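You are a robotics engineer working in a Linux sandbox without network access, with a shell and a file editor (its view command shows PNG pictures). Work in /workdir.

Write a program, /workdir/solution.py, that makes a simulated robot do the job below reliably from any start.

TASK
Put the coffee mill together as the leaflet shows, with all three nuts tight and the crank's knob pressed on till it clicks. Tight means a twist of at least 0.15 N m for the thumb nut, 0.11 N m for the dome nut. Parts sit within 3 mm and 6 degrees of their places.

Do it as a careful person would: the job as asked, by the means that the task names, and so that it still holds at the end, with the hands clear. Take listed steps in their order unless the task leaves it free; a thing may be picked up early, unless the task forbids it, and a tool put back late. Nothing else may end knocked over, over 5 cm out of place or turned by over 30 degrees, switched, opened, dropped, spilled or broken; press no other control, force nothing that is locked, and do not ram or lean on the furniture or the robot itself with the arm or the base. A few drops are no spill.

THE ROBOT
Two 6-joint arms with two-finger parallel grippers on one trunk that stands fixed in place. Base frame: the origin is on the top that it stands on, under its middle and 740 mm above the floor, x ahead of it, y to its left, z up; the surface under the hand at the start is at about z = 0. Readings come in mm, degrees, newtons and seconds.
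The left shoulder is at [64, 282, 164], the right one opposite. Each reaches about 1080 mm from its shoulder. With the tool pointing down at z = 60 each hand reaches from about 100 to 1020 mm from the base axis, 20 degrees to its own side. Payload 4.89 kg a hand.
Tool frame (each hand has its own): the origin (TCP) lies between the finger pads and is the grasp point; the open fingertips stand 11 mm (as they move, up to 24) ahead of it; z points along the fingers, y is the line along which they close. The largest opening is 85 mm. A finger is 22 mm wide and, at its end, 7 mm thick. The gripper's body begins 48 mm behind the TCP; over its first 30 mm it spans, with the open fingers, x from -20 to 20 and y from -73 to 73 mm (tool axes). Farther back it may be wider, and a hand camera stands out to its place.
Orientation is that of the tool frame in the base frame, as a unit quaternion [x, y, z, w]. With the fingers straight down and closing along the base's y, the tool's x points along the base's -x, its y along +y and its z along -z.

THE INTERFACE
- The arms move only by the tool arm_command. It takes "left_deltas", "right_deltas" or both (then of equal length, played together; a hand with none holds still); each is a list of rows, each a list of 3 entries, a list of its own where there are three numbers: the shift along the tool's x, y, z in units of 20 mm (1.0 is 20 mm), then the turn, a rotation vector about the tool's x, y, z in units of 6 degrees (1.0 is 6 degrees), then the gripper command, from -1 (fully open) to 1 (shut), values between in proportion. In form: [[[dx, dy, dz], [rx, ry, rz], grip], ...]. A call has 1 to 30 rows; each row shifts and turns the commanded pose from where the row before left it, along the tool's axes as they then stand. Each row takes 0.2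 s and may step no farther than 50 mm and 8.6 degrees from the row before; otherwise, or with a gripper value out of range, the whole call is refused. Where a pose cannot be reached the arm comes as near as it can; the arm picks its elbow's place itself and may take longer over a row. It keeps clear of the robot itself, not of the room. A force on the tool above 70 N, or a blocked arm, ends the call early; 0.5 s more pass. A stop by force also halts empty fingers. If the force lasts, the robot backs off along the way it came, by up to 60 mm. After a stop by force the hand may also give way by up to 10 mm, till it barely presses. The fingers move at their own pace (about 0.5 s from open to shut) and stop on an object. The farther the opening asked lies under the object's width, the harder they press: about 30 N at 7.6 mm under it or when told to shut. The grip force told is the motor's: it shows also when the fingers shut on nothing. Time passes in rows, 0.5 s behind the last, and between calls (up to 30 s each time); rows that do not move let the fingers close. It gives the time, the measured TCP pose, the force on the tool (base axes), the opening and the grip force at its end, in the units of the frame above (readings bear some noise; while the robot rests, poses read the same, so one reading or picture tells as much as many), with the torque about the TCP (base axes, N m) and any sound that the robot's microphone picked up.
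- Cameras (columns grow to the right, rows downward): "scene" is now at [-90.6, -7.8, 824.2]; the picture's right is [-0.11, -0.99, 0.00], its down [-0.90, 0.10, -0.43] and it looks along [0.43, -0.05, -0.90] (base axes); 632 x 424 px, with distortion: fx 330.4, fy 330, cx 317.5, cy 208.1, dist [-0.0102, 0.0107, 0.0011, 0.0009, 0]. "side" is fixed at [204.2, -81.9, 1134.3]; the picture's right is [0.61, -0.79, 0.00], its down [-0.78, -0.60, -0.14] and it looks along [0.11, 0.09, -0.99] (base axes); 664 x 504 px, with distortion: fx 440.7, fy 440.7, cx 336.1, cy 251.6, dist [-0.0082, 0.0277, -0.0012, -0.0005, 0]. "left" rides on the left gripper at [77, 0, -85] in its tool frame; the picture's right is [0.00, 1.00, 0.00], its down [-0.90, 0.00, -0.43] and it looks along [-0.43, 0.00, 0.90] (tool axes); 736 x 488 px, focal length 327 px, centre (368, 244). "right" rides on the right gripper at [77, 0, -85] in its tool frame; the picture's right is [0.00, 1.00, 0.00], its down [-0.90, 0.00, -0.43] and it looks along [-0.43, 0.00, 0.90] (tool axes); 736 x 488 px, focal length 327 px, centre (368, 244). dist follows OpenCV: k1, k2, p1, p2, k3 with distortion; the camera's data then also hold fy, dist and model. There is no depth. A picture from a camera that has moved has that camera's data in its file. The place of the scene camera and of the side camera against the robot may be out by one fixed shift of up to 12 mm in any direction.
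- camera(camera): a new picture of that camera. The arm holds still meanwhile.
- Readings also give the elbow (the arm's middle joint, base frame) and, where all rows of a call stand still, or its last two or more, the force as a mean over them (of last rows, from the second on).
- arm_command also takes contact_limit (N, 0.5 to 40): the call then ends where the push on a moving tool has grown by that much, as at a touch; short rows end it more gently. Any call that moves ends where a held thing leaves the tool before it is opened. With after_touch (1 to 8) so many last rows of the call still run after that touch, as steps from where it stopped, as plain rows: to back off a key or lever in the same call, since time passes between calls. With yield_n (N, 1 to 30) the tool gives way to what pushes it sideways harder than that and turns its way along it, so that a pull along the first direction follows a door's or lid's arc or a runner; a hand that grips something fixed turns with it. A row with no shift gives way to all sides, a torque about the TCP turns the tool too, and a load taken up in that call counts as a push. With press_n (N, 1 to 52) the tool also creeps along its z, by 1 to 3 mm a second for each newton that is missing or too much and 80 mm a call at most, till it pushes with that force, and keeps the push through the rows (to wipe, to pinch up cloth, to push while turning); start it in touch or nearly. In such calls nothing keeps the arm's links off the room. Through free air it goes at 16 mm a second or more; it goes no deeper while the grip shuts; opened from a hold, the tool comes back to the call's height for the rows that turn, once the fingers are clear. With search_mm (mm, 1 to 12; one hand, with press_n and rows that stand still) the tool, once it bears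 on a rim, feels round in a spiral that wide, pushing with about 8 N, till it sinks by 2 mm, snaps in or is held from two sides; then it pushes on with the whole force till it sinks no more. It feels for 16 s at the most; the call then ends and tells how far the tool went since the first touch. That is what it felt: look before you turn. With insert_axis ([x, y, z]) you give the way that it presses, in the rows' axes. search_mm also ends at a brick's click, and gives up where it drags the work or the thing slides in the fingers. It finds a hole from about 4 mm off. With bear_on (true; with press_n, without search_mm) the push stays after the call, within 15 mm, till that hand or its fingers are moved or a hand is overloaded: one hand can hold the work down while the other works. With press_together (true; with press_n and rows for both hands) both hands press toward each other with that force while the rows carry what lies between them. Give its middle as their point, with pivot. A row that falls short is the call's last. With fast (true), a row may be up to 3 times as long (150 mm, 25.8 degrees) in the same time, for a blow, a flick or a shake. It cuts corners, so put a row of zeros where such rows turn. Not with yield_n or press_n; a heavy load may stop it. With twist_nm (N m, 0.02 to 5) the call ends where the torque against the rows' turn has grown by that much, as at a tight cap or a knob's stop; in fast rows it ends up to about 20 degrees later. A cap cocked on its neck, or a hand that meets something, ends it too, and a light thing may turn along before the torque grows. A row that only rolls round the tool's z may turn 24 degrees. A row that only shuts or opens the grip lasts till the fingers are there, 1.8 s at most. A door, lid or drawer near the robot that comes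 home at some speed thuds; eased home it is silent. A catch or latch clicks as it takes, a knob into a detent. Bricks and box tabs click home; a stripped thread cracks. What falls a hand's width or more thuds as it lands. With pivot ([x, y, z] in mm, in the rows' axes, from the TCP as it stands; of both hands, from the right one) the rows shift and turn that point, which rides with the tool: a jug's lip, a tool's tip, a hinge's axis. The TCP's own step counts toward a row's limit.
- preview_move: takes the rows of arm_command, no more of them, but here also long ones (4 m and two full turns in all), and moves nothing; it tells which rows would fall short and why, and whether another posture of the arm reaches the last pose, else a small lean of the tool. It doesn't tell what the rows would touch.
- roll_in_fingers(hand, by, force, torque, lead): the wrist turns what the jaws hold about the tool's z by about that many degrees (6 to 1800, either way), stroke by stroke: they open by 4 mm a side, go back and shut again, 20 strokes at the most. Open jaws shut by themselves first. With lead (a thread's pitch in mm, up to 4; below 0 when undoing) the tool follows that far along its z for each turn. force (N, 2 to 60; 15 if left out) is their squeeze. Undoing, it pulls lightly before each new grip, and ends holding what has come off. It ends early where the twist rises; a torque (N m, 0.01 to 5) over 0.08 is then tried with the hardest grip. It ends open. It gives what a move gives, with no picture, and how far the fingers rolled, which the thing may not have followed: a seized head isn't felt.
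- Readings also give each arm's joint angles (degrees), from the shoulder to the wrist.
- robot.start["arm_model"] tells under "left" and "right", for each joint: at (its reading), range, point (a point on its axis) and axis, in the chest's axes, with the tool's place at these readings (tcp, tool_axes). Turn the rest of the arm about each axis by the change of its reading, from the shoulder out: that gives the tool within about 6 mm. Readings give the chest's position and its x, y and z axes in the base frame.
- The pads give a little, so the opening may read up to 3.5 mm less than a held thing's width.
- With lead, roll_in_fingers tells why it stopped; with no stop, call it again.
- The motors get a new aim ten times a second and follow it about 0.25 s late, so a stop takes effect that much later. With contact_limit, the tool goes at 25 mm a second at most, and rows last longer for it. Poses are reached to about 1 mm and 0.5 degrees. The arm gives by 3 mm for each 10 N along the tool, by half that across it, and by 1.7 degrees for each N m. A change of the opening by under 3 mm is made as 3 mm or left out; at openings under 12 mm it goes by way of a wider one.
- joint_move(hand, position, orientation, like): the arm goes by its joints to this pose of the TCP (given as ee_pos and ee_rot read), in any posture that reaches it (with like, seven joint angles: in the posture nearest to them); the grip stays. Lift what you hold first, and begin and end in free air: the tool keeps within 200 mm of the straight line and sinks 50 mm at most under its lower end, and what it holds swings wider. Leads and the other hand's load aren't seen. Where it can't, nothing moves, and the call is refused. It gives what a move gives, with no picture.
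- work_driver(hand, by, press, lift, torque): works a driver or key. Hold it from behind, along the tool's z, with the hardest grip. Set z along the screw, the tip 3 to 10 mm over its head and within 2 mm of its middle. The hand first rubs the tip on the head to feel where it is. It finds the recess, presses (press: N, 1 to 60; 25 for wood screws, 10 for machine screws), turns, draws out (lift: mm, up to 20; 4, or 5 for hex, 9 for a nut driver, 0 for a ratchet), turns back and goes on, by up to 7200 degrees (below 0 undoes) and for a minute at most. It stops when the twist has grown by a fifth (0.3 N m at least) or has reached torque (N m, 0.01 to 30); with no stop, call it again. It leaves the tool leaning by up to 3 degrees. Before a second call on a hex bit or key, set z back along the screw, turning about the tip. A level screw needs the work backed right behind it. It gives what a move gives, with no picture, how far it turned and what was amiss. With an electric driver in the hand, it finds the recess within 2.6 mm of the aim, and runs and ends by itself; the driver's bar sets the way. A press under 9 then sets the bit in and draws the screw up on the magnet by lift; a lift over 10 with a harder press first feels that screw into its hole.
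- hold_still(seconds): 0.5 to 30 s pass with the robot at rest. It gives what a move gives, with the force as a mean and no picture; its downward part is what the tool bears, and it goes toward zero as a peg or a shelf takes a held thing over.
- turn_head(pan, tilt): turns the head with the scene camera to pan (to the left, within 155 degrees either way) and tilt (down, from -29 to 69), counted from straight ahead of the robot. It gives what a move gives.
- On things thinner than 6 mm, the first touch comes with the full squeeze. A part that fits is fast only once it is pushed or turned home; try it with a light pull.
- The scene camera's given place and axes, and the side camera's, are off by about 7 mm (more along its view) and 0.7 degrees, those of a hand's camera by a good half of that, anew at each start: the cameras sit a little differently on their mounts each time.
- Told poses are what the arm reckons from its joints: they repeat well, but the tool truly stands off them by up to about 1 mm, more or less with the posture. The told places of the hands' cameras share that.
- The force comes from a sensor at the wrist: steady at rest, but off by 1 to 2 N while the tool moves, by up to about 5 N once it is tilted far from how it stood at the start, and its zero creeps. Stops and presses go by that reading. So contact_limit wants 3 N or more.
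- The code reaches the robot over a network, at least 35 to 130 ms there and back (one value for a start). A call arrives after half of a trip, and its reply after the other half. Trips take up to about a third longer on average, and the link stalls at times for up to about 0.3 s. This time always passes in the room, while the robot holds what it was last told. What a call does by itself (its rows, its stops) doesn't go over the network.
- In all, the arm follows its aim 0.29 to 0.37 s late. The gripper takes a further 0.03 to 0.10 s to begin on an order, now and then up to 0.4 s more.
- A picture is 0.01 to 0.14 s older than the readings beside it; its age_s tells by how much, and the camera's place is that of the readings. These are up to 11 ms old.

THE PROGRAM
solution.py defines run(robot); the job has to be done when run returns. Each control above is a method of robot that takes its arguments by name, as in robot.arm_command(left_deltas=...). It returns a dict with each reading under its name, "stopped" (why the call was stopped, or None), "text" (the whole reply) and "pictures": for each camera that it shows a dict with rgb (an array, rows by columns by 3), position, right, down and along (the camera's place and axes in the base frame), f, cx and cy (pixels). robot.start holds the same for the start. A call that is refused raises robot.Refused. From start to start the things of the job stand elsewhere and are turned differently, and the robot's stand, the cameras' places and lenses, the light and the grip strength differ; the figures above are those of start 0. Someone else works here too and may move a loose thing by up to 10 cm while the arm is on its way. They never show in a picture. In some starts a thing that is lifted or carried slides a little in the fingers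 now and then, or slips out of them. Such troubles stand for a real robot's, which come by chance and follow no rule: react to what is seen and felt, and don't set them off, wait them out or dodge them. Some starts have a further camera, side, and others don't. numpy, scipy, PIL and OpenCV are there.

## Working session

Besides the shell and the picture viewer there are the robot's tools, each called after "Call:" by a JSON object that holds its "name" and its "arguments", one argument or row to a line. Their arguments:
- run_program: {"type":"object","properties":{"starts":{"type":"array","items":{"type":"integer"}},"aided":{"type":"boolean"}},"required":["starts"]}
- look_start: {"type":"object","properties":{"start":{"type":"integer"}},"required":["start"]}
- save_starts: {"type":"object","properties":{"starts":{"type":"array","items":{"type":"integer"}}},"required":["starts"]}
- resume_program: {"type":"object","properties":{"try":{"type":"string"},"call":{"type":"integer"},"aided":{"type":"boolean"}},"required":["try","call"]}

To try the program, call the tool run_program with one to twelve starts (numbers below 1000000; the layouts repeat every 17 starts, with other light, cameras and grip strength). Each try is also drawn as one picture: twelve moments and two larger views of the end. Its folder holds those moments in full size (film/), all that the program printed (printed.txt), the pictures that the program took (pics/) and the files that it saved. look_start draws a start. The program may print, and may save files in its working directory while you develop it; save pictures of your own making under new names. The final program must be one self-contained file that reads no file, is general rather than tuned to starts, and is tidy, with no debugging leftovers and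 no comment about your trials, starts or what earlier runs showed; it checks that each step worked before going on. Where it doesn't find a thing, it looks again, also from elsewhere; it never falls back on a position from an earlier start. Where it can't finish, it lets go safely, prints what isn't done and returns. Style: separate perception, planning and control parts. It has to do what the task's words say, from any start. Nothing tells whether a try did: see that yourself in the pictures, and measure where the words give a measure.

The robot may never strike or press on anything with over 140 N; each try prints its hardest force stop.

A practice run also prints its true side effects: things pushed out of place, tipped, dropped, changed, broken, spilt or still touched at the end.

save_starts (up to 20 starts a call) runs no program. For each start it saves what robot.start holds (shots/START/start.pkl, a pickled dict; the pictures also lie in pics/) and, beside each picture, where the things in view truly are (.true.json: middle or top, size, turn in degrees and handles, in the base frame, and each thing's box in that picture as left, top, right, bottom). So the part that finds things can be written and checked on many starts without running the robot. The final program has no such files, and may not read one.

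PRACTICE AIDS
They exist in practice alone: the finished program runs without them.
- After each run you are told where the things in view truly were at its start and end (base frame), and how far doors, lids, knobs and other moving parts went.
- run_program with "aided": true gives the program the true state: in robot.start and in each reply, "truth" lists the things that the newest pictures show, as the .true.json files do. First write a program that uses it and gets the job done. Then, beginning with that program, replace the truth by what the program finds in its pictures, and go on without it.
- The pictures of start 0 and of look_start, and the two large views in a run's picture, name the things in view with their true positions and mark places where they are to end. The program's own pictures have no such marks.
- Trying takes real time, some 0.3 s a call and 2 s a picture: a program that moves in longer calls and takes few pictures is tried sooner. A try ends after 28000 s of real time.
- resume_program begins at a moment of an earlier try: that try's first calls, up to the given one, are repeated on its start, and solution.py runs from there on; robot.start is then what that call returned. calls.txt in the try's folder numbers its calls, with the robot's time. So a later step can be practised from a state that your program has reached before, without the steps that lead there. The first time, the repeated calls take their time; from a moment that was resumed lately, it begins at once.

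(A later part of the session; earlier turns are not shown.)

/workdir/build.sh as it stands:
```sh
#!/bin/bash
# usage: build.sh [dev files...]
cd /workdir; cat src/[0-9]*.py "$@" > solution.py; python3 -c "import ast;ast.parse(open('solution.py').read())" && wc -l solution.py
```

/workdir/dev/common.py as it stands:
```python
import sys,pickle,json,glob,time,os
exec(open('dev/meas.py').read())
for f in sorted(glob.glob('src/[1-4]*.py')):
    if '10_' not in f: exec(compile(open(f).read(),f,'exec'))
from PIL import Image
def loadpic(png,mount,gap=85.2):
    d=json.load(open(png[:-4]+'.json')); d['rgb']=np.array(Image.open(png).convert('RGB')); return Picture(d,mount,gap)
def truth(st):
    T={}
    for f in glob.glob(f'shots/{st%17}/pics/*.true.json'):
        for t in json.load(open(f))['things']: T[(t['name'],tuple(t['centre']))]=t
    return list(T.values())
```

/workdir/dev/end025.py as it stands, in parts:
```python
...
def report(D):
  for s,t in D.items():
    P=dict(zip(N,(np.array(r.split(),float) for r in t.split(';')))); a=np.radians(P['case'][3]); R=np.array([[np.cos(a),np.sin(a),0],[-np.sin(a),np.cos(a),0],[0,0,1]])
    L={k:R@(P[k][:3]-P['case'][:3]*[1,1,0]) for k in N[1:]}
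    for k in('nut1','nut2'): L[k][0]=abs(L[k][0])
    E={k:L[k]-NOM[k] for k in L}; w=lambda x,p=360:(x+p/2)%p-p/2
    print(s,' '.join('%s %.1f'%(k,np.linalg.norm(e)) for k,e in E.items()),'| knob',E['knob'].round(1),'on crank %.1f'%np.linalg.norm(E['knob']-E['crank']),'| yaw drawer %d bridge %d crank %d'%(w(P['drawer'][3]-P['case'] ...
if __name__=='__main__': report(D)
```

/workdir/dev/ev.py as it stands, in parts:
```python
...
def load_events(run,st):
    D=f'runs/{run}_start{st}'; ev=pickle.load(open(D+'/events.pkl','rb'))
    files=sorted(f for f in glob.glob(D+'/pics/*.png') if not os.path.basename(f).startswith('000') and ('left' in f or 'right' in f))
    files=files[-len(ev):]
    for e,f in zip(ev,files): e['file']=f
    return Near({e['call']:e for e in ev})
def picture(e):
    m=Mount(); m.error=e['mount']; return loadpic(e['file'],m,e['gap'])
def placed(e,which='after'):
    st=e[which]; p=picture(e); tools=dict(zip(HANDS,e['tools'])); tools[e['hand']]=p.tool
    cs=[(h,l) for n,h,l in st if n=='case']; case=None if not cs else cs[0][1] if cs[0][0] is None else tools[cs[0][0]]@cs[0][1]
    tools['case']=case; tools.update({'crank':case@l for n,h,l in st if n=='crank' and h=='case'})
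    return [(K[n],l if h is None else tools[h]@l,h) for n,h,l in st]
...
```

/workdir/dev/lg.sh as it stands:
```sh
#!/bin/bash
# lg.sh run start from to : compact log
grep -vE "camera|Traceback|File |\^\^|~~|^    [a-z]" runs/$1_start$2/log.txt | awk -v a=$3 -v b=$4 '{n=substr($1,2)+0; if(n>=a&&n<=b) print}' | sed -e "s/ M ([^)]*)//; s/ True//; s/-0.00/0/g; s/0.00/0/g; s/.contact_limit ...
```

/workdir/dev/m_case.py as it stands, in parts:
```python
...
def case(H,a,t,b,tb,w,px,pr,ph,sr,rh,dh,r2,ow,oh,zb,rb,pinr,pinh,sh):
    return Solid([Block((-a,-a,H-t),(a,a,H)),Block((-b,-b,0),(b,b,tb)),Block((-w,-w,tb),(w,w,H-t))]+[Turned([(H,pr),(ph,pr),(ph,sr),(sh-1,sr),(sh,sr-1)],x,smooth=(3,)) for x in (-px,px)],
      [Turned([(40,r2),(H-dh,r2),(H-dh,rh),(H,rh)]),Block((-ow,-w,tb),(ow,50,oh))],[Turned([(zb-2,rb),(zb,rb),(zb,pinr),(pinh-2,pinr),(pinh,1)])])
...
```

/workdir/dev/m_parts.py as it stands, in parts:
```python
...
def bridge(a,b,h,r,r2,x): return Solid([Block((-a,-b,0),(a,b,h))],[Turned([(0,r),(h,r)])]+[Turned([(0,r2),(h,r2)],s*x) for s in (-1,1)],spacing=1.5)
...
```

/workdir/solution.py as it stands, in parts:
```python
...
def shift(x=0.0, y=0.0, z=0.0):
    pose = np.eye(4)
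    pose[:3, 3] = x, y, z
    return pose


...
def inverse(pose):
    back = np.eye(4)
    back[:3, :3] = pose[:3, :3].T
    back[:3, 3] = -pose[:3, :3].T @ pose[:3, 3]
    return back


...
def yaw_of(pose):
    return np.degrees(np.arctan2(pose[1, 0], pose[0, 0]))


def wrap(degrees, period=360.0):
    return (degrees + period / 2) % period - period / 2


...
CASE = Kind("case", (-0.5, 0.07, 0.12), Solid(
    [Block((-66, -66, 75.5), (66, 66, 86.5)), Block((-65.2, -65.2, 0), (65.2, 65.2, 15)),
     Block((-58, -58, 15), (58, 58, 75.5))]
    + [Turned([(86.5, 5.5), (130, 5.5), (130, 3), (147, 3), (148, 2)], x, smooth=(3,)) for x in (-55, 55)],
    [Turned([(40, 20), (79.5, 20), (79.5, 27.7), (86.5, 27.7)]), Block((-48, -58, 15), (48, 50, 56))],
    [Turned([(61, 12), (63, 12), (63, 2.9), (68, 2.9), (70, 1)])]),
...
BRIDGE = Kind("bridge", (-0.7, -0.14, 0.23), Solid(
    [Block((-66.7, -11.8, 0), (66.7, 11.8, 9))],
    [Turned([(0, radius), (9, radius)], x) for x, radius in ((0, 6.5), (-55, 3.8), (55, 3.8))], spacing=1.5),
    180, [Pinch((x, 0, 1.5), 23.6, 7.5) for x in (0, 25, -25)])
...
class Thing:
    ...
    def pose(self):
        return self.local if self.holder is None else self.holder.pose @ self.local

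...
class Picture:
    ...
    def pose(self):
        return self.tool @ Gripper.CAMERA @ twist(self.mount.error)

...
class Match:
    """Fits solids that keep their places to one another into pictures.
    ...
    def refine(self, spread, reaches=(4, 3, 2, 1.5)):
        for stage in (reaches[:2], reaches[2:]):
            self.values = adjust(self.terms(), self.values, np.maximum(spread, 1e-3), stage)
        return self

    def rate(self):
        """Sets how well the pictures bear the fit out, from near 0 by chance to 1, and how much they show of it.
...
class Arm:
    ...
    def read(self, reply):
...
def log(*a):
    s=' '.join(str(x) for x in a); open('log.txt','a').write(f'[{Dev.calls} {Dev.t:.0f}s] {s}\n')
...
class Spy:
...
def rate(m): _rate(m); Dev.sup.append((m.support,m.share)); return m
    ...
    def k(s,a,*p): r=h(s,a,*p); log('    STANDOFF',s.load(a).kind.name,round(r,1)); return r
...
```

```bash
cd /workdir
cat > dev/end026.py <<'EOF'
exec(open('dev/end025.py').read().replace("if __name__=='__main__': report(D)",""))
report({
67:"201 -21 74 81;220 -25 37 81;201 -21 121 0;201 -21 90 0;201 -21 107 0;202 -21 134 -99;202 -21 143 0;202 -21 152 0;160 -14 171 170;193 -76 146 0;210 33 146 0;201 -21 180 0;117 -6 188 0",
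68:"343 16 74 -121;326 25 37 -121;344 16 121 0;344 15 90 0;344 16 107 0;343 16 134 59;344 15 143 0;344 15 152 0;380 -6 170 -31;315 -31 146 0;371 63 146 0;345 15 180 0;418 -29 187 0",
70:"341 -23 74 -124;324 -12 37 -124;340 -23 121 0;340 -23 90 0;339 -23 107 0;339 -23 134 56;340 -23 143 0;340 -23 152 0;375 -46 171 -34;371 23 146 0;310 -68 146 0;340 -23 180 0;411 -70 189 0",
71:"353 47 74 -97;334 50 37 -97;354 47 121 0;354 47 90 0;354 47 107 0;353 46 134 -97;354 47 143 0;354 47 152 0;396 42 170 -6;347 -8 146 0;360 102 146 0;355 47 180 0;439 37 188 0",
65:"275 36 74 12;279 17 37 12;275 36 121 0;276 36 90 0;276 36 107 0;276 36 134 -168;276 36 143 0;275 36 152 0;266 77 171 103;329 48 146 0;222 24 146 0;275 37 180 0;256 120 188 0",
74:"409 19 74 -78;391 14 37 -78;409 18 121 0;409 18 90 0;408 18 107 0;409 18 134 -78;409 18 143 0;409 18 152 0;450 27 171 12;398 72 146 0;421 -35 146 0;410 18 180 0;493 36 189 0",
72:"220 -106 74 122;237 -96 37 122;220 -106 121 0;220 -106 90 0;220 -105 107 0;220 -105 134 122;220 -106 143 0;220 -106 152 0;185 -128 171 -148;191 -59 146 0;249 -153 146 0;219 -106 180 0;148 -152 188 0",
73:"337 0 74 32;348 -17 37 32;337 0 121 0;337 -1 90 0;337 -1 107 0;338 -1 134 32;337 0 143 0;337 0 152 0;316 36 171 121;384 29 146 0;290 -29 146 0;337 0 180 0;294 73 189 0"})
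EOF
python3 dev/end026.py
cat > dev/bridge.py <<'EOF'
# bridge.py run start... : the bridge's offset on the case in each picture after it was set on
import sys
args=sys.argv[1:]; __name__='m'
exec(open('dev/ev.py').read())
import re
for st in args[1:]:
    E=load_events(args[0],st); marks={int(m[1]):m[2] for m in re.finditer(r'\[(\d+) \d+s\] CHECKPOINT (\w+)',open(f'runs/{args[0]}_start{st}/log.txt').read())}
    rows={}
    for c,e in E.items():
        if 'after' not in e or not any(n=='bridge' and h=='case' for n,h,l in e['after']): continue
        items=placed(e); p=picture(e); case=[P for k,P,h in items if k is CASE][0]
        if np.linalg.norm(p.pose[:3,3]-case[:3,3]-[0,0,135])>260: continue
        def fit(kind,spread):
            me=[P for k,P,h in items if k is kind][0]
            return Match([(kind.solid,me)],case@shift(z=me[2,3]),[p],[(k.solid,P) for k,P,h in items if k is not kind]).refine(spread,(4,3,2,1.5)).rate()
        a=fit(CASE,(2,2,.1,0,0,1)); b=fit(BRIDGE,(2,2,.1,0,0,1))
        if min(a.share,b.share)<0.25 or b.support<0.5: continue
        d=inverse(a.pose)@b.pose; stage=max([k for k in marks if k<c]); rows.setdefault(marks[stage],[]).append((*d[:2,3],wrap(yaw_of(d),180)))
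    print(st,' | '.join('%s n%d (%.2f %.2f %.2f)'%(k,len(v),*np.median(v,0)) for k,v in rows.items()),flush=True)
EOF
python3 dev/bridge.py 026 67 68 70 71 65 74 72 73
```

```text
67 drawer 1.0 shaft 0.0 ring 0.0 hopper 0.0 bridge 1.1 bush 1.1 wheel 1.0 crank 0.5 nut1 0.9 nut2 0.5 dome 0.0 knob 2.0 | knob [ 1.7  0.3 -1. ] on crank 1.6 | yaw drawer 0 bridge 0 crank -1
68 drawer 1.1 shaft 1.0 ring 1.4 hopper 1.0 bridge 0.5 bush 1.5 wheel 1.4 crank 1.9 nut1 0.4 nut2 0.4 dome 2.2 knob 3.2 | knob [-0.1  2.5 -2. ] on crank 1.4 | yaw drawer 0 bridge 0 crank 0
70 drawer 0.9 shaft 1.0 ring 1.0 hopper 2.0 bridge 2.1 bush 1.1 wheel 1.0 crank 0.5 nut1 0.9 nut2 0.6 dome 1.0 knob 0.7 | knob [-0.2 -0.7  0. ] on crank 0.3 | yaw drawer 0 bridge 0 crank 0
71 drawer 0.7 shaft 1.0 ring 1.0 hopper 1.0 bridge 1.1 bush 1.1 wheel 1.0 crank 2.1 nut1 0.8 nut2 0.5 dome 2.0 knob 1.9 | knob [-0.6  1.6 -1. ] on crank 0.3 | yaw drawer 0 bridge 0 crank 1
65 drawer 0.0 shaft 0.0 ring 1.0 hopper 1.0 bridge 1.1 bush 1.1 wheel 0.0 crank 0.6 nut1 0.6 nut2 1.0 dome 1.0 knob 1.9 | knob [-1.1  1.1 -1. ] on crank 1.5 | yaw drawer 0 bridge 0 crank 1
74 drawer 1.4 shaft 1.0 ring 1.0 hopper 1.4 bridge 1.1 bush 1.1 wheel 1.0 crank 0.7 nut1 0.9 nut2 0.6 dome 1.4 knob 1.1 | knob [0.8 0.7 0. ] on crank 0.5 | yaw drawer 0 bridge 0 crank 0
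72 drawer 0.6 shaft 0.0 ring 0.0 hopper 1.0 bridge 1.1 bush 0.5 wheel 0.0 crank 0.2 nut1 0.4 nut2 0.4 dome 1.0 knob 1.4 | knob [-0.9  0.4 -1. ] on crank 1.4 | yaw drawer 0 bridge 0 crank 0
73 drawer 0.9 shaft 0.0 ring 1.0 hopper 1.0 bridge 1.5 bush 0.5 wheel 0.0 crank 1.3 nut1 0.4 nut2 0.4 dome 0.0 knob 2.2 | knob [ 2.2 -0.3  0. ] on crank 1.1 | yaw drawer 0 bridge 0 crank -1
67 hopper n1 (0.10 -0.96 0.01) | bridge n3 (-0.00 -0.88 0.21) | first n3 (1.38 -0.95 0.07) | second n2 (0.39 -0.56 0.10) | bush n2 (0.87 -0.72 0.03) | wheel n12 (0.92 -0.46 -0.10) | crank n5 (0.68 -0.47 -0.01) | dome n2 (0.27 -0.31 -0.08) | shows2 n2 (0.95 -0.49 0.07)
68 hopper n2 (0.71 -0.81 -0.07) | bridge n3 (0.55 -1.06 -0.12) | first n3 (0.07 0.52 -0.53) | second n2 (0.42 0.07 -0.70) | bush n2 (-0.47 0.18 -0.79) | wheel n6 (-0.21 0.30 -0.75) | crank n4 (0.16 0.18 -0.58) | dome n2 (-0.04 0.04 -0.54)
70 hopper n1 (0.56 -0.74 0.11) | bridge n3 (0.56 -0.51 -0.14) | first n3 (0.27 -0.59 0.40) | second n2 (0.99 -0.46 -0.24) | bush n2 (0.91 -0.33 0.15) | wheel n6 (1.13 -0.65 0.05) | crank n5 (1.22 -0.38 -0.15) | dome n2 (0.68 -0.61 0.07) | shows2 n5 (-0.23 -0.94 -0.04)
71 hopper n1 (0.45 0.05 0.14) | bridge n3 (0.84 -0.08 0.05) | first n1 (1.43 0.47 0.19) | second n4 (0.80 -0.08 0.08) | bush n2 (1.34 0.07 0.13) | wheel n10 (0.82 0.02 0.03) | crank n5 (0.69 0.43 0.11) | dome n4 (0.84 0.04 0.13) | shows2 n4 (0.36 0.69 0.03)
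65 hopper n1 (0.40 -1.23 0.16) | bridge n3 (0.38 -1.38 -0.52) | first n3 (0.76 -1.49 -0.44) | second n2 (0.33 -0.45 0.38) | bush n2 (0.58 -1.00 0.11) | wheel n6 (0.46 -0.66 0.05) | crank n5 (-0.00 -1.12 -0.10) | dome n2 (0.59 -0.70 0.02) | shows2 n5 (0.18 -0.49 0.07)
74 hopper n1 (0.27 -0.85 -0.08) | bridge n5 (-0.16 -0.65 0.08) | first n3 (1.46 -0.69 0.36) | second n2 (0.52 -0.84 0.12) | bush n5 (0.71 -0.74 -0.09) | wheel n6 (0.68 -0.72 -0.23) | crank n5 (0.78 -0.12 -0.13) | dome n2 (0.31 -0.78 -0.26) | shows2 n3 (0.34 -0.30 0.26)
72 hopper n2 (-0.06 -0.74 0.04) | bridge n3 (-0.67 -1.31 0.24) | first n2 (0.69 -0.20 0.34) | second n2 (1.17 -0.23 0.20) | bush n1 (0.98 -0.08 0.01) | wheel n6 (1.00 0.00 -0.13) | crank n5 (0.95 -0.16 -0.10) | dome n2 (1.00 -0.06 0.00) | shows2 n3 (0.38 -0.50 0.26)
73 hopper n1 (0.40 -1.00 -0.02) | bridge n5 (-0.12 -0.95 -0.01) | first n3 (1.22 -1.01 -0.34) | second n2 (0.46 -0.39 -0.06) | bush n2 (-0.09 -1.17 -0.13) | wheel n6 (0.31 -0.91 0.03) | crank n41 (0.45 -0.95 0.03) | dome n2 (-0.50 -0.68 -0.25) | shows2 n5 (0.56 -0.86 -0.29)
```

```bash
cd /workdir; for s in 68 70 71; do echo == $s; n=$(grep "CHECKPOINT bridge" runs/026_start$s/log.txt | sed 's/^\[\([0-9]*\).*/\1/'); dev/lg.sh 026 $s $((n-9)) $n 200; done; grep -E "TROUBLE|FIND|TAKE|CHECKPOINT|heard" runs/026_start73/log.txt | cut -c1-170 | sed -n '/CHECKPOINT crank/,$p'
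```

```text
== 68
[145 361s] r 9 {cl: 4.0} pos (345.9 17.5 179.3) F (0.5 0.7 -0.7) gap 24.0
[146 361s]     gauge_carried bridge 0.1 change (0.01 -0.06 -0.06 0 0.05 0.04) at (345.4 17.2 154.6) sup 0.74/1.00 0.75/0.99 0.75/1.00
[146 361s]     spot case change (0.19 0.34 -0.03 0 0 -0.08) at (345.1 17.5 0.8) sup 0.74/0.44
[147 363s] r 7 {cl: 4.0} pos (345.6 17.8 172.0) F (0.0 0.2 -1.5) gap 24.0 | ROW 4 : touch
[147 363s]     STANDOFF bridge 16.1
[148 381s] r 3 {'press_n': 10, 'insert_axis': '(0 0 1.00)', 'search_mm': 2} pos (344.7 17.7 154.3) F (4.5 -3.3 7.0) gap 24.0 | the right tool went since the first touch: [-1.0, -0.3, -0.9]
[149 381s]     gauge_carried bridge 0.3 change (-0.04 -0.09 -0.23 0 -0.04 -0.24) at (344.6 17.5 129.4) sup 0.59/1.00 0.61/1.00 0.58/1.00
[149 381s]     spot case change (1.20 0.15 0.05 0 0 0.77) at (346.3 17.6 0.9) sup 0.70/0.48
[149 381s]     STANDOFF bridge -1.4
[150 382s] r 2  pos (344.0 18.5 153.9) F (5.7 -5.5 8.7) gap 24.0
[151 384s] r 1  pos (344.0 18.4 153.9) F (0.5 -0.1 0.7) gap 41.6
[152 386s] r 3  pos (341.9 20.1 210.4) F (0.3 0.1 0.1) gap 41.6
[153 387s] hold r 0 {'seconds': 0.7} pos (341.9 20.1 210.3) F (0.4 0.2 0.2) gap 41.6
[154 387s]     spot case change (-2.02 0.46 -0.72 0 0 0.16) at (344.2 18.1 0.1) sup 0.70/0.93
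[154 387s]     LEAVE bridge sup 0.70/0.93 0.72/0.93
[154 387s] CHECKPOINT bridge
[154 387s] TAKE thumb nut right cost 0.9 lean 0 touch 11.0 yaw 60>46 from (314 159 -0) to (371 66 139) cpu 115
== 70
[135 344s]     gauge_gripped bridge None change (-0.31 0.05 0 0 0 -0.13) at (348.6 158.3 -0.0) sup 0.80/0.89
[136 348s] l 14  pos (343.1 -23.1 218.7) F (-0.3 0.5 -1.2) gap 24.1
[137 348s]     gauge_carried bridge 0.1 change (0 -0.02 -0.04 0 -0.05 0.04) at (343.3 -23.4 193.6) sup 0.79/1.00 0.79/1.00 0.79/1.00
[137 348s]     spot case change (0.91 0.41 -0.66 0 0 0.01) at (343.6 -23.3 -1.1) sup 0.78/0.51
[138 350s] l 9 {cl: 4.0} pos (343.4 -23.4 177.9) F (0.3 0.6 -0.9) gap 24.1
[139 350s]     gauge_carried bridge 0.0 change (0.03 0.01 0.06 0 0.02 -0.04) at (343.5 -23.5 152.7) sup 0.68/1.00 0.68/1.00 0.68/1.00
[139 350s]     spot case change (-0.09 -0.19 -0.31 0 0 0.09) at (343.6 -23.5 -1.4) sup 0.75/0.44
[140 353s] l 7 {cl: 4.0} pos (343.0 -23.6 155.1) F (0.3 -0.3 1.7) gap 24.1 | ROW 7 : touch
[140 353s]     STANDOFF bridge 1.2
[141 354s] l 2  pos (342.5 -22.6 155.3) F (4.5 -3.1 -1.2) gap 24.1
[142 356s] l 1  pos (342.5 -22.6 155.2) F (0.2 0.1 0.1) gap 41.8
[143 357s] l 3  pos (341.0 -21.8 215.4) F (-0.5 0.2 0.2) gap 41.8
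[144 357s]     spot case change (-0.67 -0.15 0.91 0 0 -0.10) at (342.9 -23.7 -0.5) sup 0.73/0.93
[144 357s]     LEAVE bridge sup 0.73/0.93 0.68/0.93
[144 357s] CHECKPOINT bridge
[144 357s] TAKE thumb nut left cost 1.4 lean 0 touch 11.0 yaw -30>-30 from (208 -39 0) to (371 24 138) cpu 123
== 71
[109 276s]     gauge_gripped bridge None change (0.40 0.06 0 0 0 0.03) at (427.0 443.8 -0.2) sup 0.70/0.89
[110 282s] l 23  pos (352.2 43.1 221.3) F (-0.3 0.6 -1.2) gap 24.0
[111 282s]     gauge_carried bridge 0.3 change (0.07 0.05 0.33 0 0.06 -0.02) at (352.8 43.3 195.6) sup 0.69/1.00 0.76/1.00 0.76/1.00
[111 282s]     spot case change (0.47 -0.08 0.15 0 0 0.15) at (351.7 44.2 -0.2) sup 0.78/0.51
[112 285s] l 9 {cl: 4.0} pos (351.5 43.6 180.2) F (-0.9 0.3 -0.9) gap 24.0
[113 285s]     gauge_carried bridge 0.8 change (0.05 -0.04 0.42 0 0.19 -0.01) at (352.1 43.8 154.0) sup 0.64/1.00 0.66/1.00 0.66/1.00
[113 285s]     spot case change (0.13 -0.17 0.24 0 0 -0.07) at (351.9 44.0 0.0) sup 0.75/0.44
[114 288s] l 7 {cl: 4.0} pos (351.3 43.3 156.5) F (-0.8 0.3 -0.9) gap 24.0 | ROW 7 : touch
[114 288s]     STANDOFF bridge 0.1
[115 289s] l 2  pos (350.3 43.2 156.4) F (-0.4 0.4 -0.5) gap 24.0
[116 290s] l 1  pos (350.2 43.7 156.5) F (-0.5 0.0 0.8) gap 41.6
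[117 291s] l 3  pos (350.1 43.9 216.4) F (-0.2 0.1 -0.3) gap 41.6
[118 291s]     spot case change (-0.31 -0.19 -0.28 0 0 -0.07) at (351.6 43.8 -0.3) sup 0.78/0.93
[118 291s]     LEAVE bridge sup 0.78/0.93 0.75/0.92
[118 291s] CHECKPOINT bridge
[118 291s] TAKE thumb nut left cost 1.5 lean 0 touch 11.0 yaw -105>-98 from (300 209 -0) to (360 98 139) cpu 115
[303 804s] CHECKPOINT crank
[309 819s] TAKE dome nut right cost 2.3 lean 0 touch 9.5 yaw 0>47 from (224 -159 -0) to (337 -1 169) cpu 151
[315 828s] TROUBLE the dome nut slipped out of the fingers
[325 853s]     FIND dome nut (244 -223 -0) yaw -0 up 1.0 (0.61) next 0.34 26
[331 871s] TAKE dome nut right cost 3.6 lean 12 touch 7.3 yaw 60>90 from (245 -225 -0) to (330 -150 0) cpu 162
[346 905s] TAKE dome nut right cost 1.1 lean 0 touch 9.5 yaw 75>62 from (330 -150 0) to (336 -0 170) cpu 163
[397 1032s] TROUBLE the dome nut does not catch on its thread
[411 1073s] TAKE dome nut right cost 1.0 lean 0 touch 9.5 yaw 60>47 from (330 -150 0) to (336 -1 169) cpu 174
[435 1117s] TROUBLE the dome nut has slid in the fingers
[452 1167s] TAKE dome nut right cost 1.0 lean 0 touch 9.5 yaw 60>47 from (330 -150 0) to (337 -1 170) cpu 181
[458 1178s] TROUBLE the dome nut is not as it seemed: the fingers closed to 19.5 mm on it
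[466 1195s]     FIND dome nut (330 -155 0) yaw -0 up 1.0 (0.55) next 0.19 23
[478 1231s] TAKE dome nut right cost 1.8 lean 0 touch 9.5 yaw 105>62 from (327 -154 0) to (336 -1 169) cpu 192
[529 1359s] TROUBLE the dome nut does not catch on its thread
[543 1402s] TAKE dome nut right cost 1.2 lean 0 touch 9.5 yaw 105>61 from (330 -150 0) to (337 -1 170) cpu 203
[549 1413s] TROUBLE the dome nut is not as it seemed: the fingers closed to 19.5 mm on it
[557 1431s]     FIND dome nut (339 -148 -0) yaw -0 up 1.0 (0.52) next 0.29 79
[563 1454s] TAKE dome nut left cost 9.0 lean 90 touch 8.0 yaw -76>-0 from (347 -146 13) to (405 -142 13) cpu 226
[577 1492s] TAKE dome nut left cost 8.1 lean 70 touch 9.5 yaw -161>-120 from (408 -147 13) to (434 -118 13) cpu 242
[584 1516s] TROUBLE the dome nut is not as it seemed: the fingers closed to 19.9 mm on it
[590 1526s]     FIND dome nut (405 -136 13) yaw -81 up 0.0 (0.44) next 0.24 54
[596 1546s] TAKE dome nut left cost 5.8 lean 34 touch 4.8 yaw -82>-135 from (404 -136 13) to (405 -175 0) cpu 255
[615 1592s] TAKE dome nut right cost 1.6 lean 0 touch 9.5 yaw -15>32 from (406 -175 -0) to (337 -1 168) cpu 261
[649 1738s] CHECKPOINT dome
[657 1752s] CHECKPOINT shows2
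[657 1752s] TAKE knob right cost 5.0 lean 45 touch 12.5 yaw -62>-45 from (469 -302 11) to (355 -225 0) cpu 267
[672 1786s] TAKE knob right cost 0.8 lean 0 touch 15.0 yaw 15>17 from (355 -225 0) to (292 72 167) cpu 270
[691 1816s] arm_ r 5 {'press_n': 24, 'insert_axis': '(0.01 -0.00 1.00)'} pos (293.0 74.6 232.7) F (-0.7 -1.4 24.8) M (0.13 -0.02 -0.03) gap 0.0 | heard: snap
[694 1819s] CHECKPOINT knob
[694 1819s] CHECKPOINT direction2
[696 1824s] CHECKPOINT shut2
```

```bash
cd /workdir; grep -E "camera|FIND|TROUBLE|TAKE" runs/026_start73/log.txt | awk '{n=substr($1,2)+0; if(n>=315&&n<=615) print}' | grep -A2 -E "FIND" | cut -c1-120; python3 dev/lie.py "026:73:327:329:dome nut" "026:73:468:470:dome nut" "026:73:559:561:dome nut" "026:73:592:594:dome nut"
```

```text
[325 853s]     FIND dome nut (244 -223 -0) yaw -0 up 1.0 (0.61) next 0.34 26
[327 859s] camera right
[329 864s] camera right
--
[466 1195s]     FIND dome nut (330 -155 0) yaw -0 up 1.0 (0.55) next 0.19 23
[468 1202s] camera left
[470 1209s] camera left
--
[557 1431s]     FIND dome nut (339 -148 -0) yaw -0 up 1.0 (0.52) next 0.29 79
[559 1441s] camera left
[561 1448s] camera left
--
[590 1526s]     FIND dome nut (405 -136 13) yaw -81 up 0.0 (0.44) next 0.24 54
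[592 1534s] camera left
[594 1539s] camera left
026 73 [327, 329] dome nut prior up 1.00 0.53/0.52*215=60 | 0.53/0.54*279=78 | 0.37/0.38*295=36 | 0.37/0.38*375=47 | 0.33/0.33*387=30
026 73 [468, 470] dome nut prior up 1.00 0.45/0.46*218=43 | 0.47/0.52*277=61 | 0.37/0.37*300=37 | 0.37/0.36*377=44 | 0.31/0.31*389=23
026 73 [559, 561] dome nut prior up 1.00 0.45/0.46*216=43 | 0.51/0.53*292=75 | 0.40/0.40*295=45 | 0.40/0.40*372=57 | 0.32/0.32*390=28
026 73 [592, 594] dome nut prior up 0.03 0.41/0.39*218=35 | 0.44/0.45*283=55 | 0.31/0.30*353=22 | 0.35/0.35*383=40 | 0.26/0.26*390=4
```

View /workdir/v/e.png

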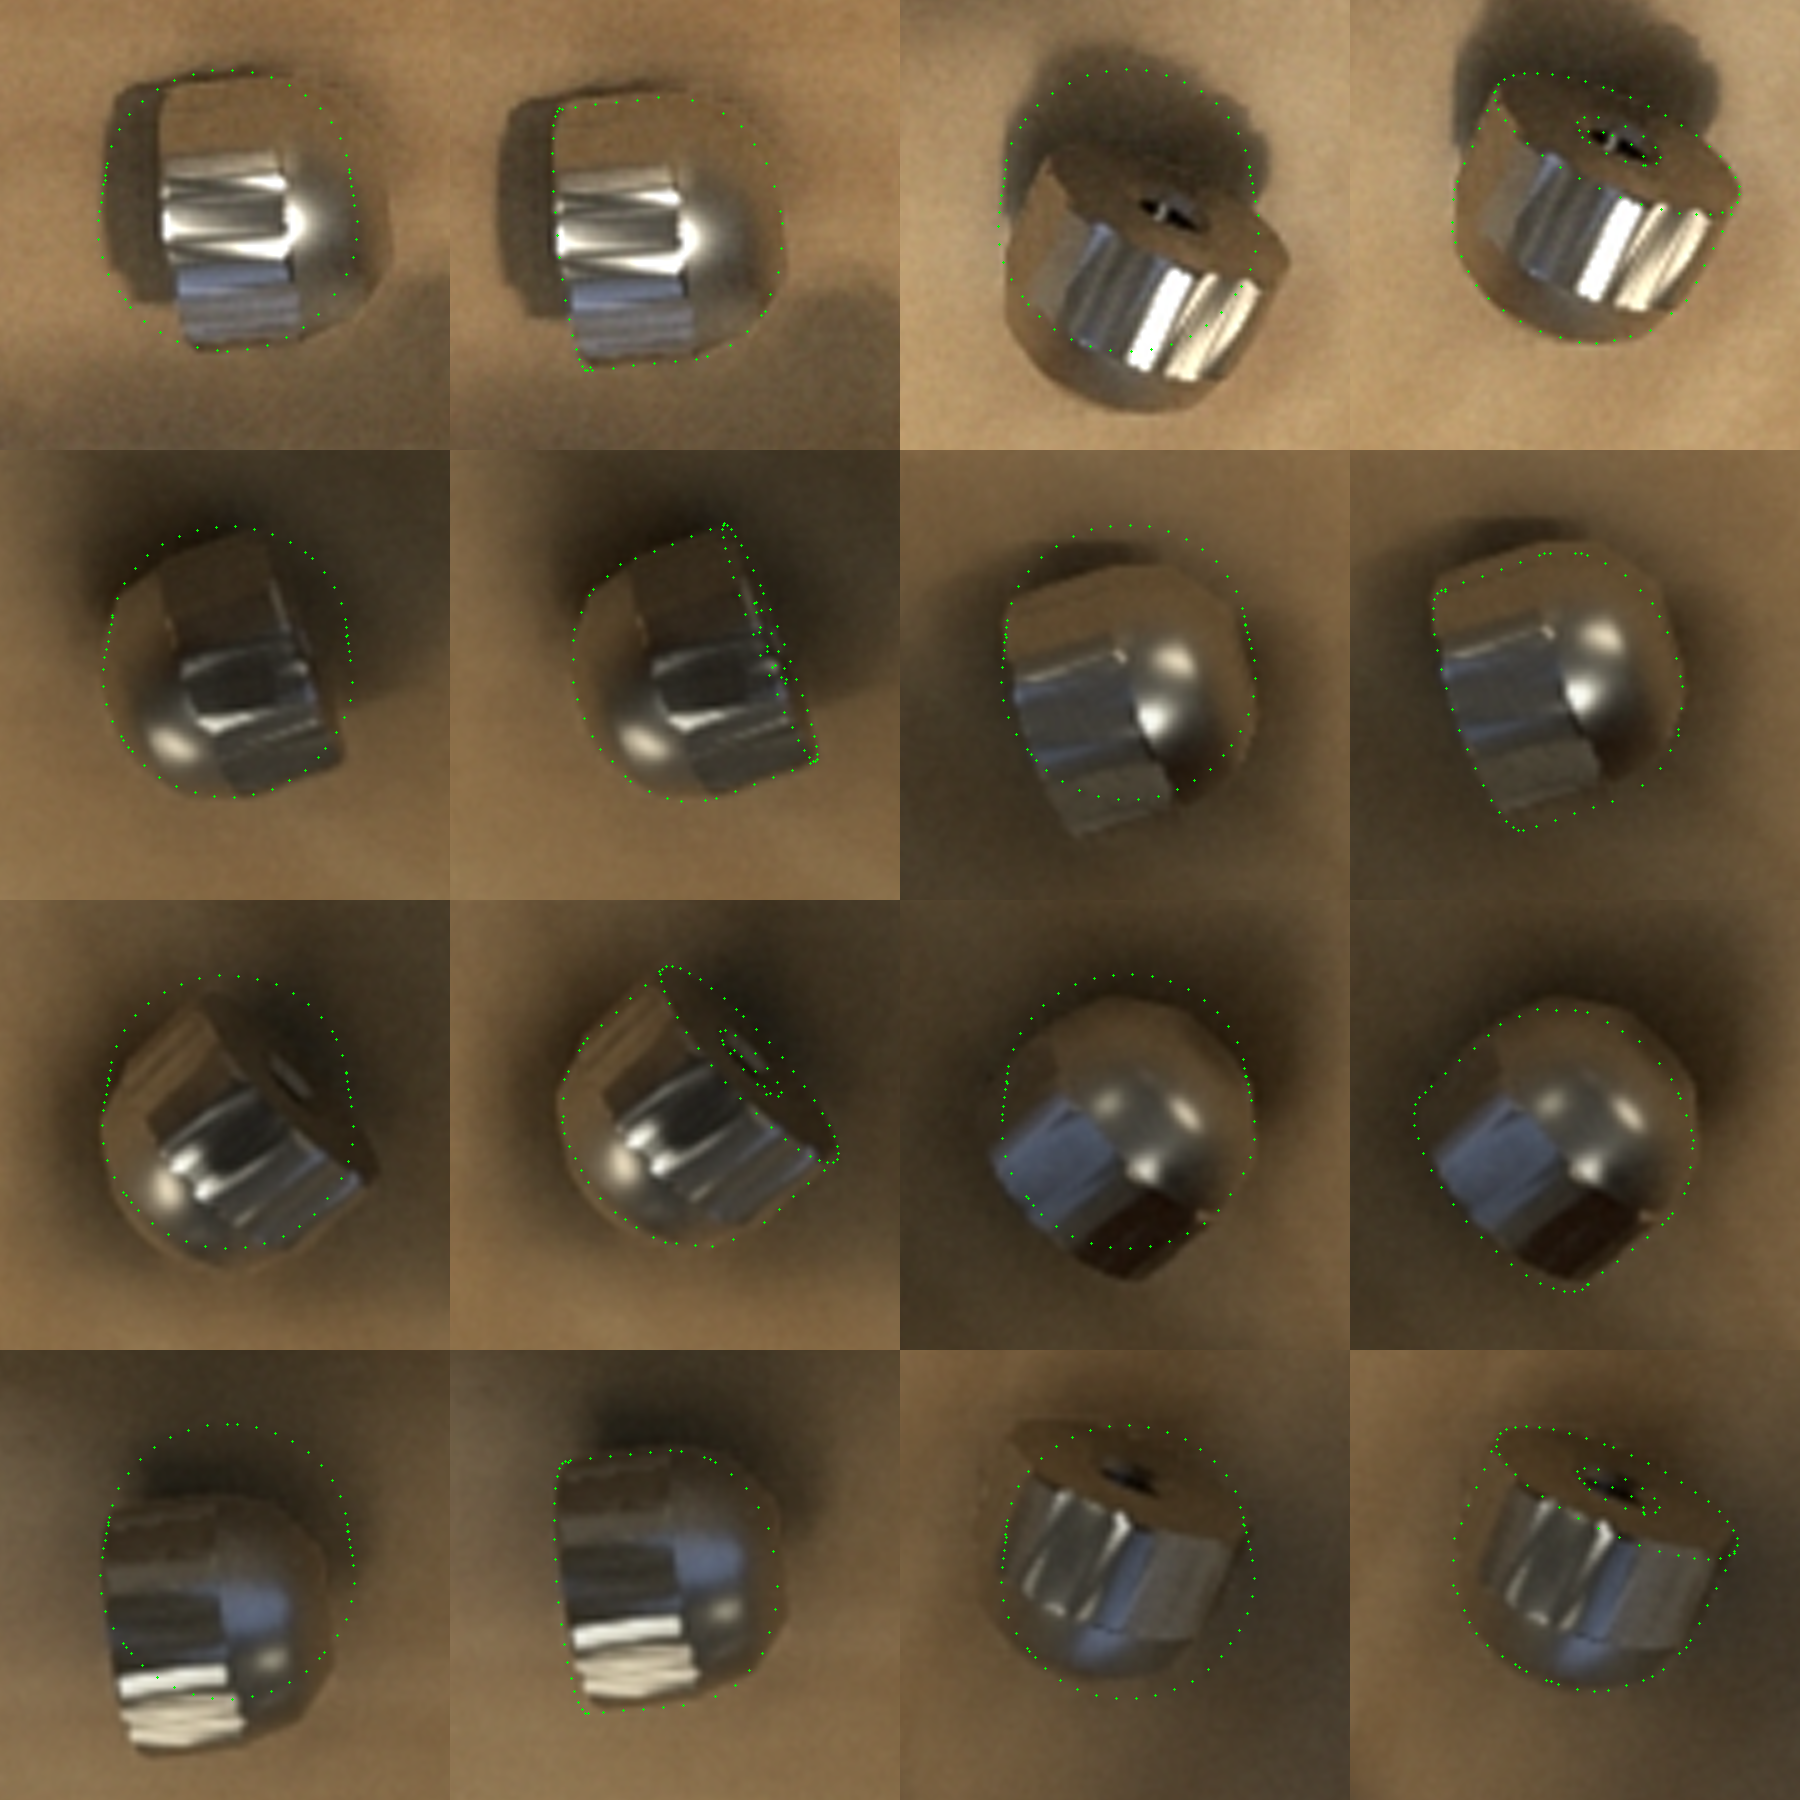

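```bash
cd /workdir; ls; wc -l src/*.py; cat build.sh; cat src/35_search.py
```

```text
build.sh
dev
pics
runs
shots
solution.py
src
src_015
src_021
src_025
start0
tools_mont.py
v
   104 src/00_head.py
   194 src/10_solids.py
    49 src/15_gripper.py
   206 src/20_parts.py
   295 src/30_vision.py
   188 src/35_search.py
   371 src/40_planning.py
   109 src/50_arm.py
   315 src/60_hands.py
   131 src/65_scout.py
   539 src/70_job.py
  2501 total
#!/bin/bash
# usage: build.sh [dev files...]
cd /workdir; cat src/[0-9]*.py "$@" > solution.py; python3 -c "import ast;ast.parse(open('solution.py').read())" && wc -l solution.py


TALL = 280.0


class Overview:
    """Pictures laid over one another on level planes over a rectangle of the table."""
    RIM = 48

    def __init__(self, pictures, low, high):
        self.pictures, self.chart, self.layers = pictures, Chart(2.0, low, high), {}
        self.wide = Chart(2.0, np.subtract(low, 2 * self.RIM), np.add(high, 2 * self.RIM + 2))

    def layer(self, height):
        """The two channels of the mean edge field at this height."""
        if height not in self.layers:
            masks = [picture.laid(picture.clear, self.wide, height)[..., None] > 0.99 for picture in self.pictures]
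            field = sum(edge_field(picture.laid(picture.tones, self.wide, height), 0.06) * mask
                        for picture, mask in zip(self.pictures, masks))
            self.layers[height] = cv2.split(cv2.GaussianBlur(np.float32(field / (sum(masks) + 0.7)), (0, 0), 0.7))
        return self.layers[height]

    def response(self, points, tangents):
        """For each cell, how well the pictures' edges run along these edges if they are put there."""
        total, (rows, columns) = np.zeros(self.chart.shape, np.float32), self.chart.shape
        weights = doubled(unit(tangents[:, :2]) * [1, -1]) / len(points)
        for (i, j), z, pair in zip(np.round(points[:, :2] / 2).astype(int) + self.RIM, points[:, 2], weights):
            for plane, weight in zip(self.layer(5 * round(z / 5)), pair):
                cv2.scaleAdd(plane[i:i + rows, j:j + columns], weight, total, total)
        return total

    def likely_places(self, kind, rest):
        """Where the part's view from above fits, best first, as a level frame at its middle and its pose."""
        rest = kind.lying(rest)
        points, tangents = kind.solid.edges(apply(inverse(rest), (0, 0, 5000)))
        few = np.random.default_rng(0).permutation(len(points))[:90]
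        points, tangents = apply(rest, points[few]), tangents[few] @ rest[:3, :3].T
        step = min(20.0, 230 / np.linalg.norm(points[:, :2], axis=1).max())
        yaws = np.arange(0, kind.period or 360, step) if kind.shows_turn(rest) else np.zeros(1)
        peaks = []
        for sector in np.array_split(yaws, min(len(yaws), 6)):
            responses = np.array([self.response(apply(turn("z", yaw), points), apply(turn("z", yaw), tangents))
                                  for yaw in sector])
            best = responses.max(axis=0)
            tops = (best == cv2.dilate(best, np.ones((11, 11), np.uint8))) & (best > 0.1)
            peaks += zip(-best[tops], *self.chart.places[tops].T, sector[responses[:, tops].argmax(axis=0)])
        return ((flat_pose(*peak[1:]), flat_pose(*peak[1:]) @ rest) for peak in sorted(peaks))

    def find(self, kind, known, likely_rest, fitted=(), misses=()):
        """The pose of a part of this kind, with the things `fitted` to it, clear of the `known` ones; else None.

        Places far from the known things count less, since the parts of one kit lie together, and so do the
        `misses`, where it was not to be had before.
        """
        others = [(thing.kind.solid, thing.pose) for thing in known]
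        taken = np.zeros(self.chart.shape, np.uint8)
        for solid, pose in others:
            cells = np.transpose(self.chart.cells(apply(pose, solid.skin[::7]))[::-1])
            cv2.fillConvexPoly(taken, cv2.convexHull(cells.astype(np.int32)), 1)
        best = (0.0, None)
        for rest in sorted(kind.rests, key=lambda rest: rest is not likely_rest):
            clear = (place for place in self.likely_places(kind, rest)
                     if taken[self.chart.cells(apply(place[1], kind.solid.skin[::50]))].mean() < 0.15)
            alike = (place for place in itertools.islice(clear, 80)
                     if miscolour(kind, place[1], self.pictures, others) < 0.25)
            for count, (frame, pose) in enumerate(alike):
                if count >= (30 if best[0] < (0.6 if rest is likely_rest else 0.4) else 6):
                    break
                score, pose = self.weigh(kind, frame, pose, fitted, others)
                if score > 0.2 and kind.period == 360 and not fitted:
                    turned = end_for_end(kind, pose, self.pictures, others)
                    score, pose = max((score, pose), self.weigh(kind, turned.frame, turned.pose, (), others),
                                      key=lambda option: option[0])
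                if others:
                    middle = np.mean([place[:2, 3] for _, place in others], axis=0)
                    score -= max(0.0, np.linalg.norm(pose[:2, 3] - middle) - 540) / 300
                doubt = sum(np.linalg.norm(pose[:2, 3] - miss) < 20 for miss in misses)
                rank = (score + 0.08 * (rest is likely_rest)) * 0.8 ** doubt
                if score > 0.33 and rank > best[0]:
                    best = (rank, pose)
        return best[1]

    def weigh(self, kind, frame, pose, fitted, others):
        """Fits a part into the pictures near this pose; returns how well edges and colour agree, and the pose."""
        members = [(kind.solid, pose)] + [(solid, pose @ local) for solid, local in fitted]
        turns, reach = kind.shows_turn(pose), max(3, kind.solid.radius // 8)
        span = np.arange(-reach, reach + 0.1, 1.0)
        match = Match(members, frame, self.pictures, others).scan(span, span, 0, 0, 0, (-6, -2, 2, 6) if turns else 0)
        match.refine((2, 2, 0.1, 0, 0, 2 * turns)).rate()
        fit = (match.share > 0.5) * min(match.support, match.merit)
        return fit - miscolour(kind, match.pose, self.pictures, others), match.pose


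def end_for_end(kind, pose, pictures, others):
    """The best match for a part that lies about here, but the other way round."""
    frame, span = flat_pose(*apply(pose, kind.solid.middle)[:2], tool_yaw(pose)), np.arange(-24, 24.1, 1.2)
    match = Match([(kind.solid, frame @ turn("z", 180) @ inverse(frame) @ pose)], frame, pictures, others)
    return match.scan(span, span, 0, 0, 0, 0).refine((2, 2, 0.1, 0, 0, 2)).rate()


def likeliest_lie(kind, pose, pictures, others):
    """Tries all ways in which a part can lie near `pose`; returns the match that explains most of the close-ups.

    In doubt, the part is taken to be tilted as in that pose.
    """
    def explained(match):
        return (match.support - 0.25 + 0.1 * (abs(match.pose[2, 2] - pose[2, 2]) < 0.1)) * match.extent

    matches, place, span = [], apply(pose, kind.solid.middle)[:2], np.arange(-10, 10.1, 1.0)
    for rest in map(kind.lying, kind.rests):
        turns = kind.shows_turn(rest)
        for yaw in np.arange(0, kind.period or 360, 15) if turns else [0]:
            frame = flat_pose(*place, tool_yaw(pose) + yaw)
            match = Match([(kind.solid, frame @ rest)], frame, pictures, others)
            matches.append(match.scan(span, span, 0, 0, 0, 0).refine((2, 2, 0.1, 0, 0, 5 * turns)).rate())
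    return max(matches, key=explained)


def miscolour(kind, pose, pictures, others):
    """How little the colour at this pose, taken against the table round it, is that of the kind: 0 to about 1."""
    skin = apply(pose, kind.solid.skin[::len(kind.solid.skin) // 100])
    middle, angles = skin.mean(axis=0), np.linspace(0, 2 * np.pi, 40)
    radius = np.linalg.norm((skin - middle)[:, :2], axis=1).max() + 14
    ring = middle * [1, 1, 0] + radius * np.c_[np.cos(angles), np.sin(angles), 0 * angles]
    points, body = np.vstack([0.85 * skin + 0.15 * middle, ring]), np.arange(len(skin) + len(ring)) < len(skin)
    differences = []
    for picture in pictures:
        pixels, eye = picture.pixels(points), picture.pose[:3, 3]
        seen = sample(picture.clear, pixels[None])[0] > 0.99
        seen[seen] = ~hidden(points[seen], eye, others)
        seen[seen & ~body] = ~hidden(points[seen & ~body], eye, [(kind.solid, pose)])
        if seen[body].mean() > 0.5 and seen[~body].mean() > 0.2:
            tones = sample(picture.tones, pixels[None])[0]
            differences.append(np.median(tones[seen & body], axis=0) - np.median(tones[seen & ~body], axis=0))
    if not differences:
        return 1.0
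    red, green, blue = np.median(differences, axis=0)
    misses = np.abs(np.subtract((green, red - green, blue - green), kind.tint)) / (0.3, 0.08, 0.07)
    return 0.12 * np.linalg.norm(np.maximum(misses / (1.6 if kind.shiny else 1.0) - 0.7, 0))


def bare_share(pictures, things, chart):
    """For each cell the share of its views that show the table's own colour, and how many views it has."""
    middle = Chart(8.0, (100, -450), (450, 450))
    chromas = [np.log(rgb[..., ::2] / rgb[..., 1:2]) for rgb in
               (cv2.GaussianBlur(picture.rgb.astype(np.float32), (0, 0), 1.2) + 3 for picture in pictures)]
    samples = [p.laid(chroma, middle, 0)[p.laid(p.clear, middle, 0) > 0.99] for p, chroma in zip(pictures, chromas)]
    bare, counted, views = np.zeros((3, *chart.shape), np.float32)
    for picture, chroma in zip(pictures, chromas):
        table = np.median(np.vstack([part for p, part in zip(pictures, samples) if p.mount is picture.mount]), axis=0)
        uncovered = picture.clear.copy()
        for thing in things:
            pixels = np.clip(picture.pixels(apply(thing.pose, thing.kind.solid.skin[::7])), -3000, 3000)
            cv2.fillConvexPoly(uncovered, cv2.convexHull(pixels.astype(np.int32)), 0)
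        valid = picture.laid(cv2.erode(uncovered, np.ones((11, 11), np.uint8)), chart, 0) > 0.99
        alike, glaring = np.abs(chroma - table) < (0.11, 0.14), picture.rgb[..., 0] > 245
        bare += valid * picture.laid(np.float32(alike[..., 1] & (alike[..., 0] | glaring)), chart, 0)
        counted += valid
        views += picture.laid(picture.clear, chart, 0) > 0.99
    return np.where(counted > 0, bare / np.maximum(counted, 1), 1.0), views


def obstacle_heights(pictures, things, chart):
    """How high, cell by cell, whatever is not one of the `things` may reach.

    Broad things ahead are taken for leaflets, whose fronts lean back; the rest to be low near the parts, else tall.
    """
    def square(size):
        return np.ones((int(size / chart.cell) | 1,) * 2, np.uint8)

    share, views = bare_share(pictures, things, chart)
    x, y = np.moveaxis(chart.places, -1, 0)
    covered = cv2.morphologyEx(np.uint8((share < 0.4) | (views == 0) & (x > 250)), cv2.MORPH_OPEN, square(12))
    cores = cv2.morphologyEx(cv2.morphologyEx(covered, cv2.MORPH_CLOSE, square(20)), cv2.MORPH_OPEN, square(90))
    broad = (cores | covered & cv2.dilate(cores, square(60))) & (x > 250)
    front = ndimage.minimum_filter1d(np.where(broad, x, np.inf).min(axis=0), len(square(60)))
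    leaflets = np.clip(4 + 2.7 * (x - front), 0, TALL) * (broad.cumsum(axis=0) > 0)
    sides = [thing.pose[1, 3] for thing in things]
    near_parts = (y > min(sides) - 150) & (y < max(sides) + 150)
    return np.maximum(leaflets, cv2.dilate(covered * (broad == 0), square(9)) * np.where(near_parts, 55, TALL))


def lintel_contrast(picture, case_pose):
    """How much the colour changes across the line where the top of the case's opening should be."""
    across, heights = np.meshgrid(np.arange(-40, 41, 2.0), np.arange(49, 63.1, 1.0))
    pixels = picture.pixels(apply(case_pose, np.dstack([across, np.full(across.shape, -58.0), heights])))
    tones = sample(picture.tones, pixels)
    return float(np.median(np.linalg.norm(tones[5:] - tones[:-5], axis=2), axis=1).max())
```

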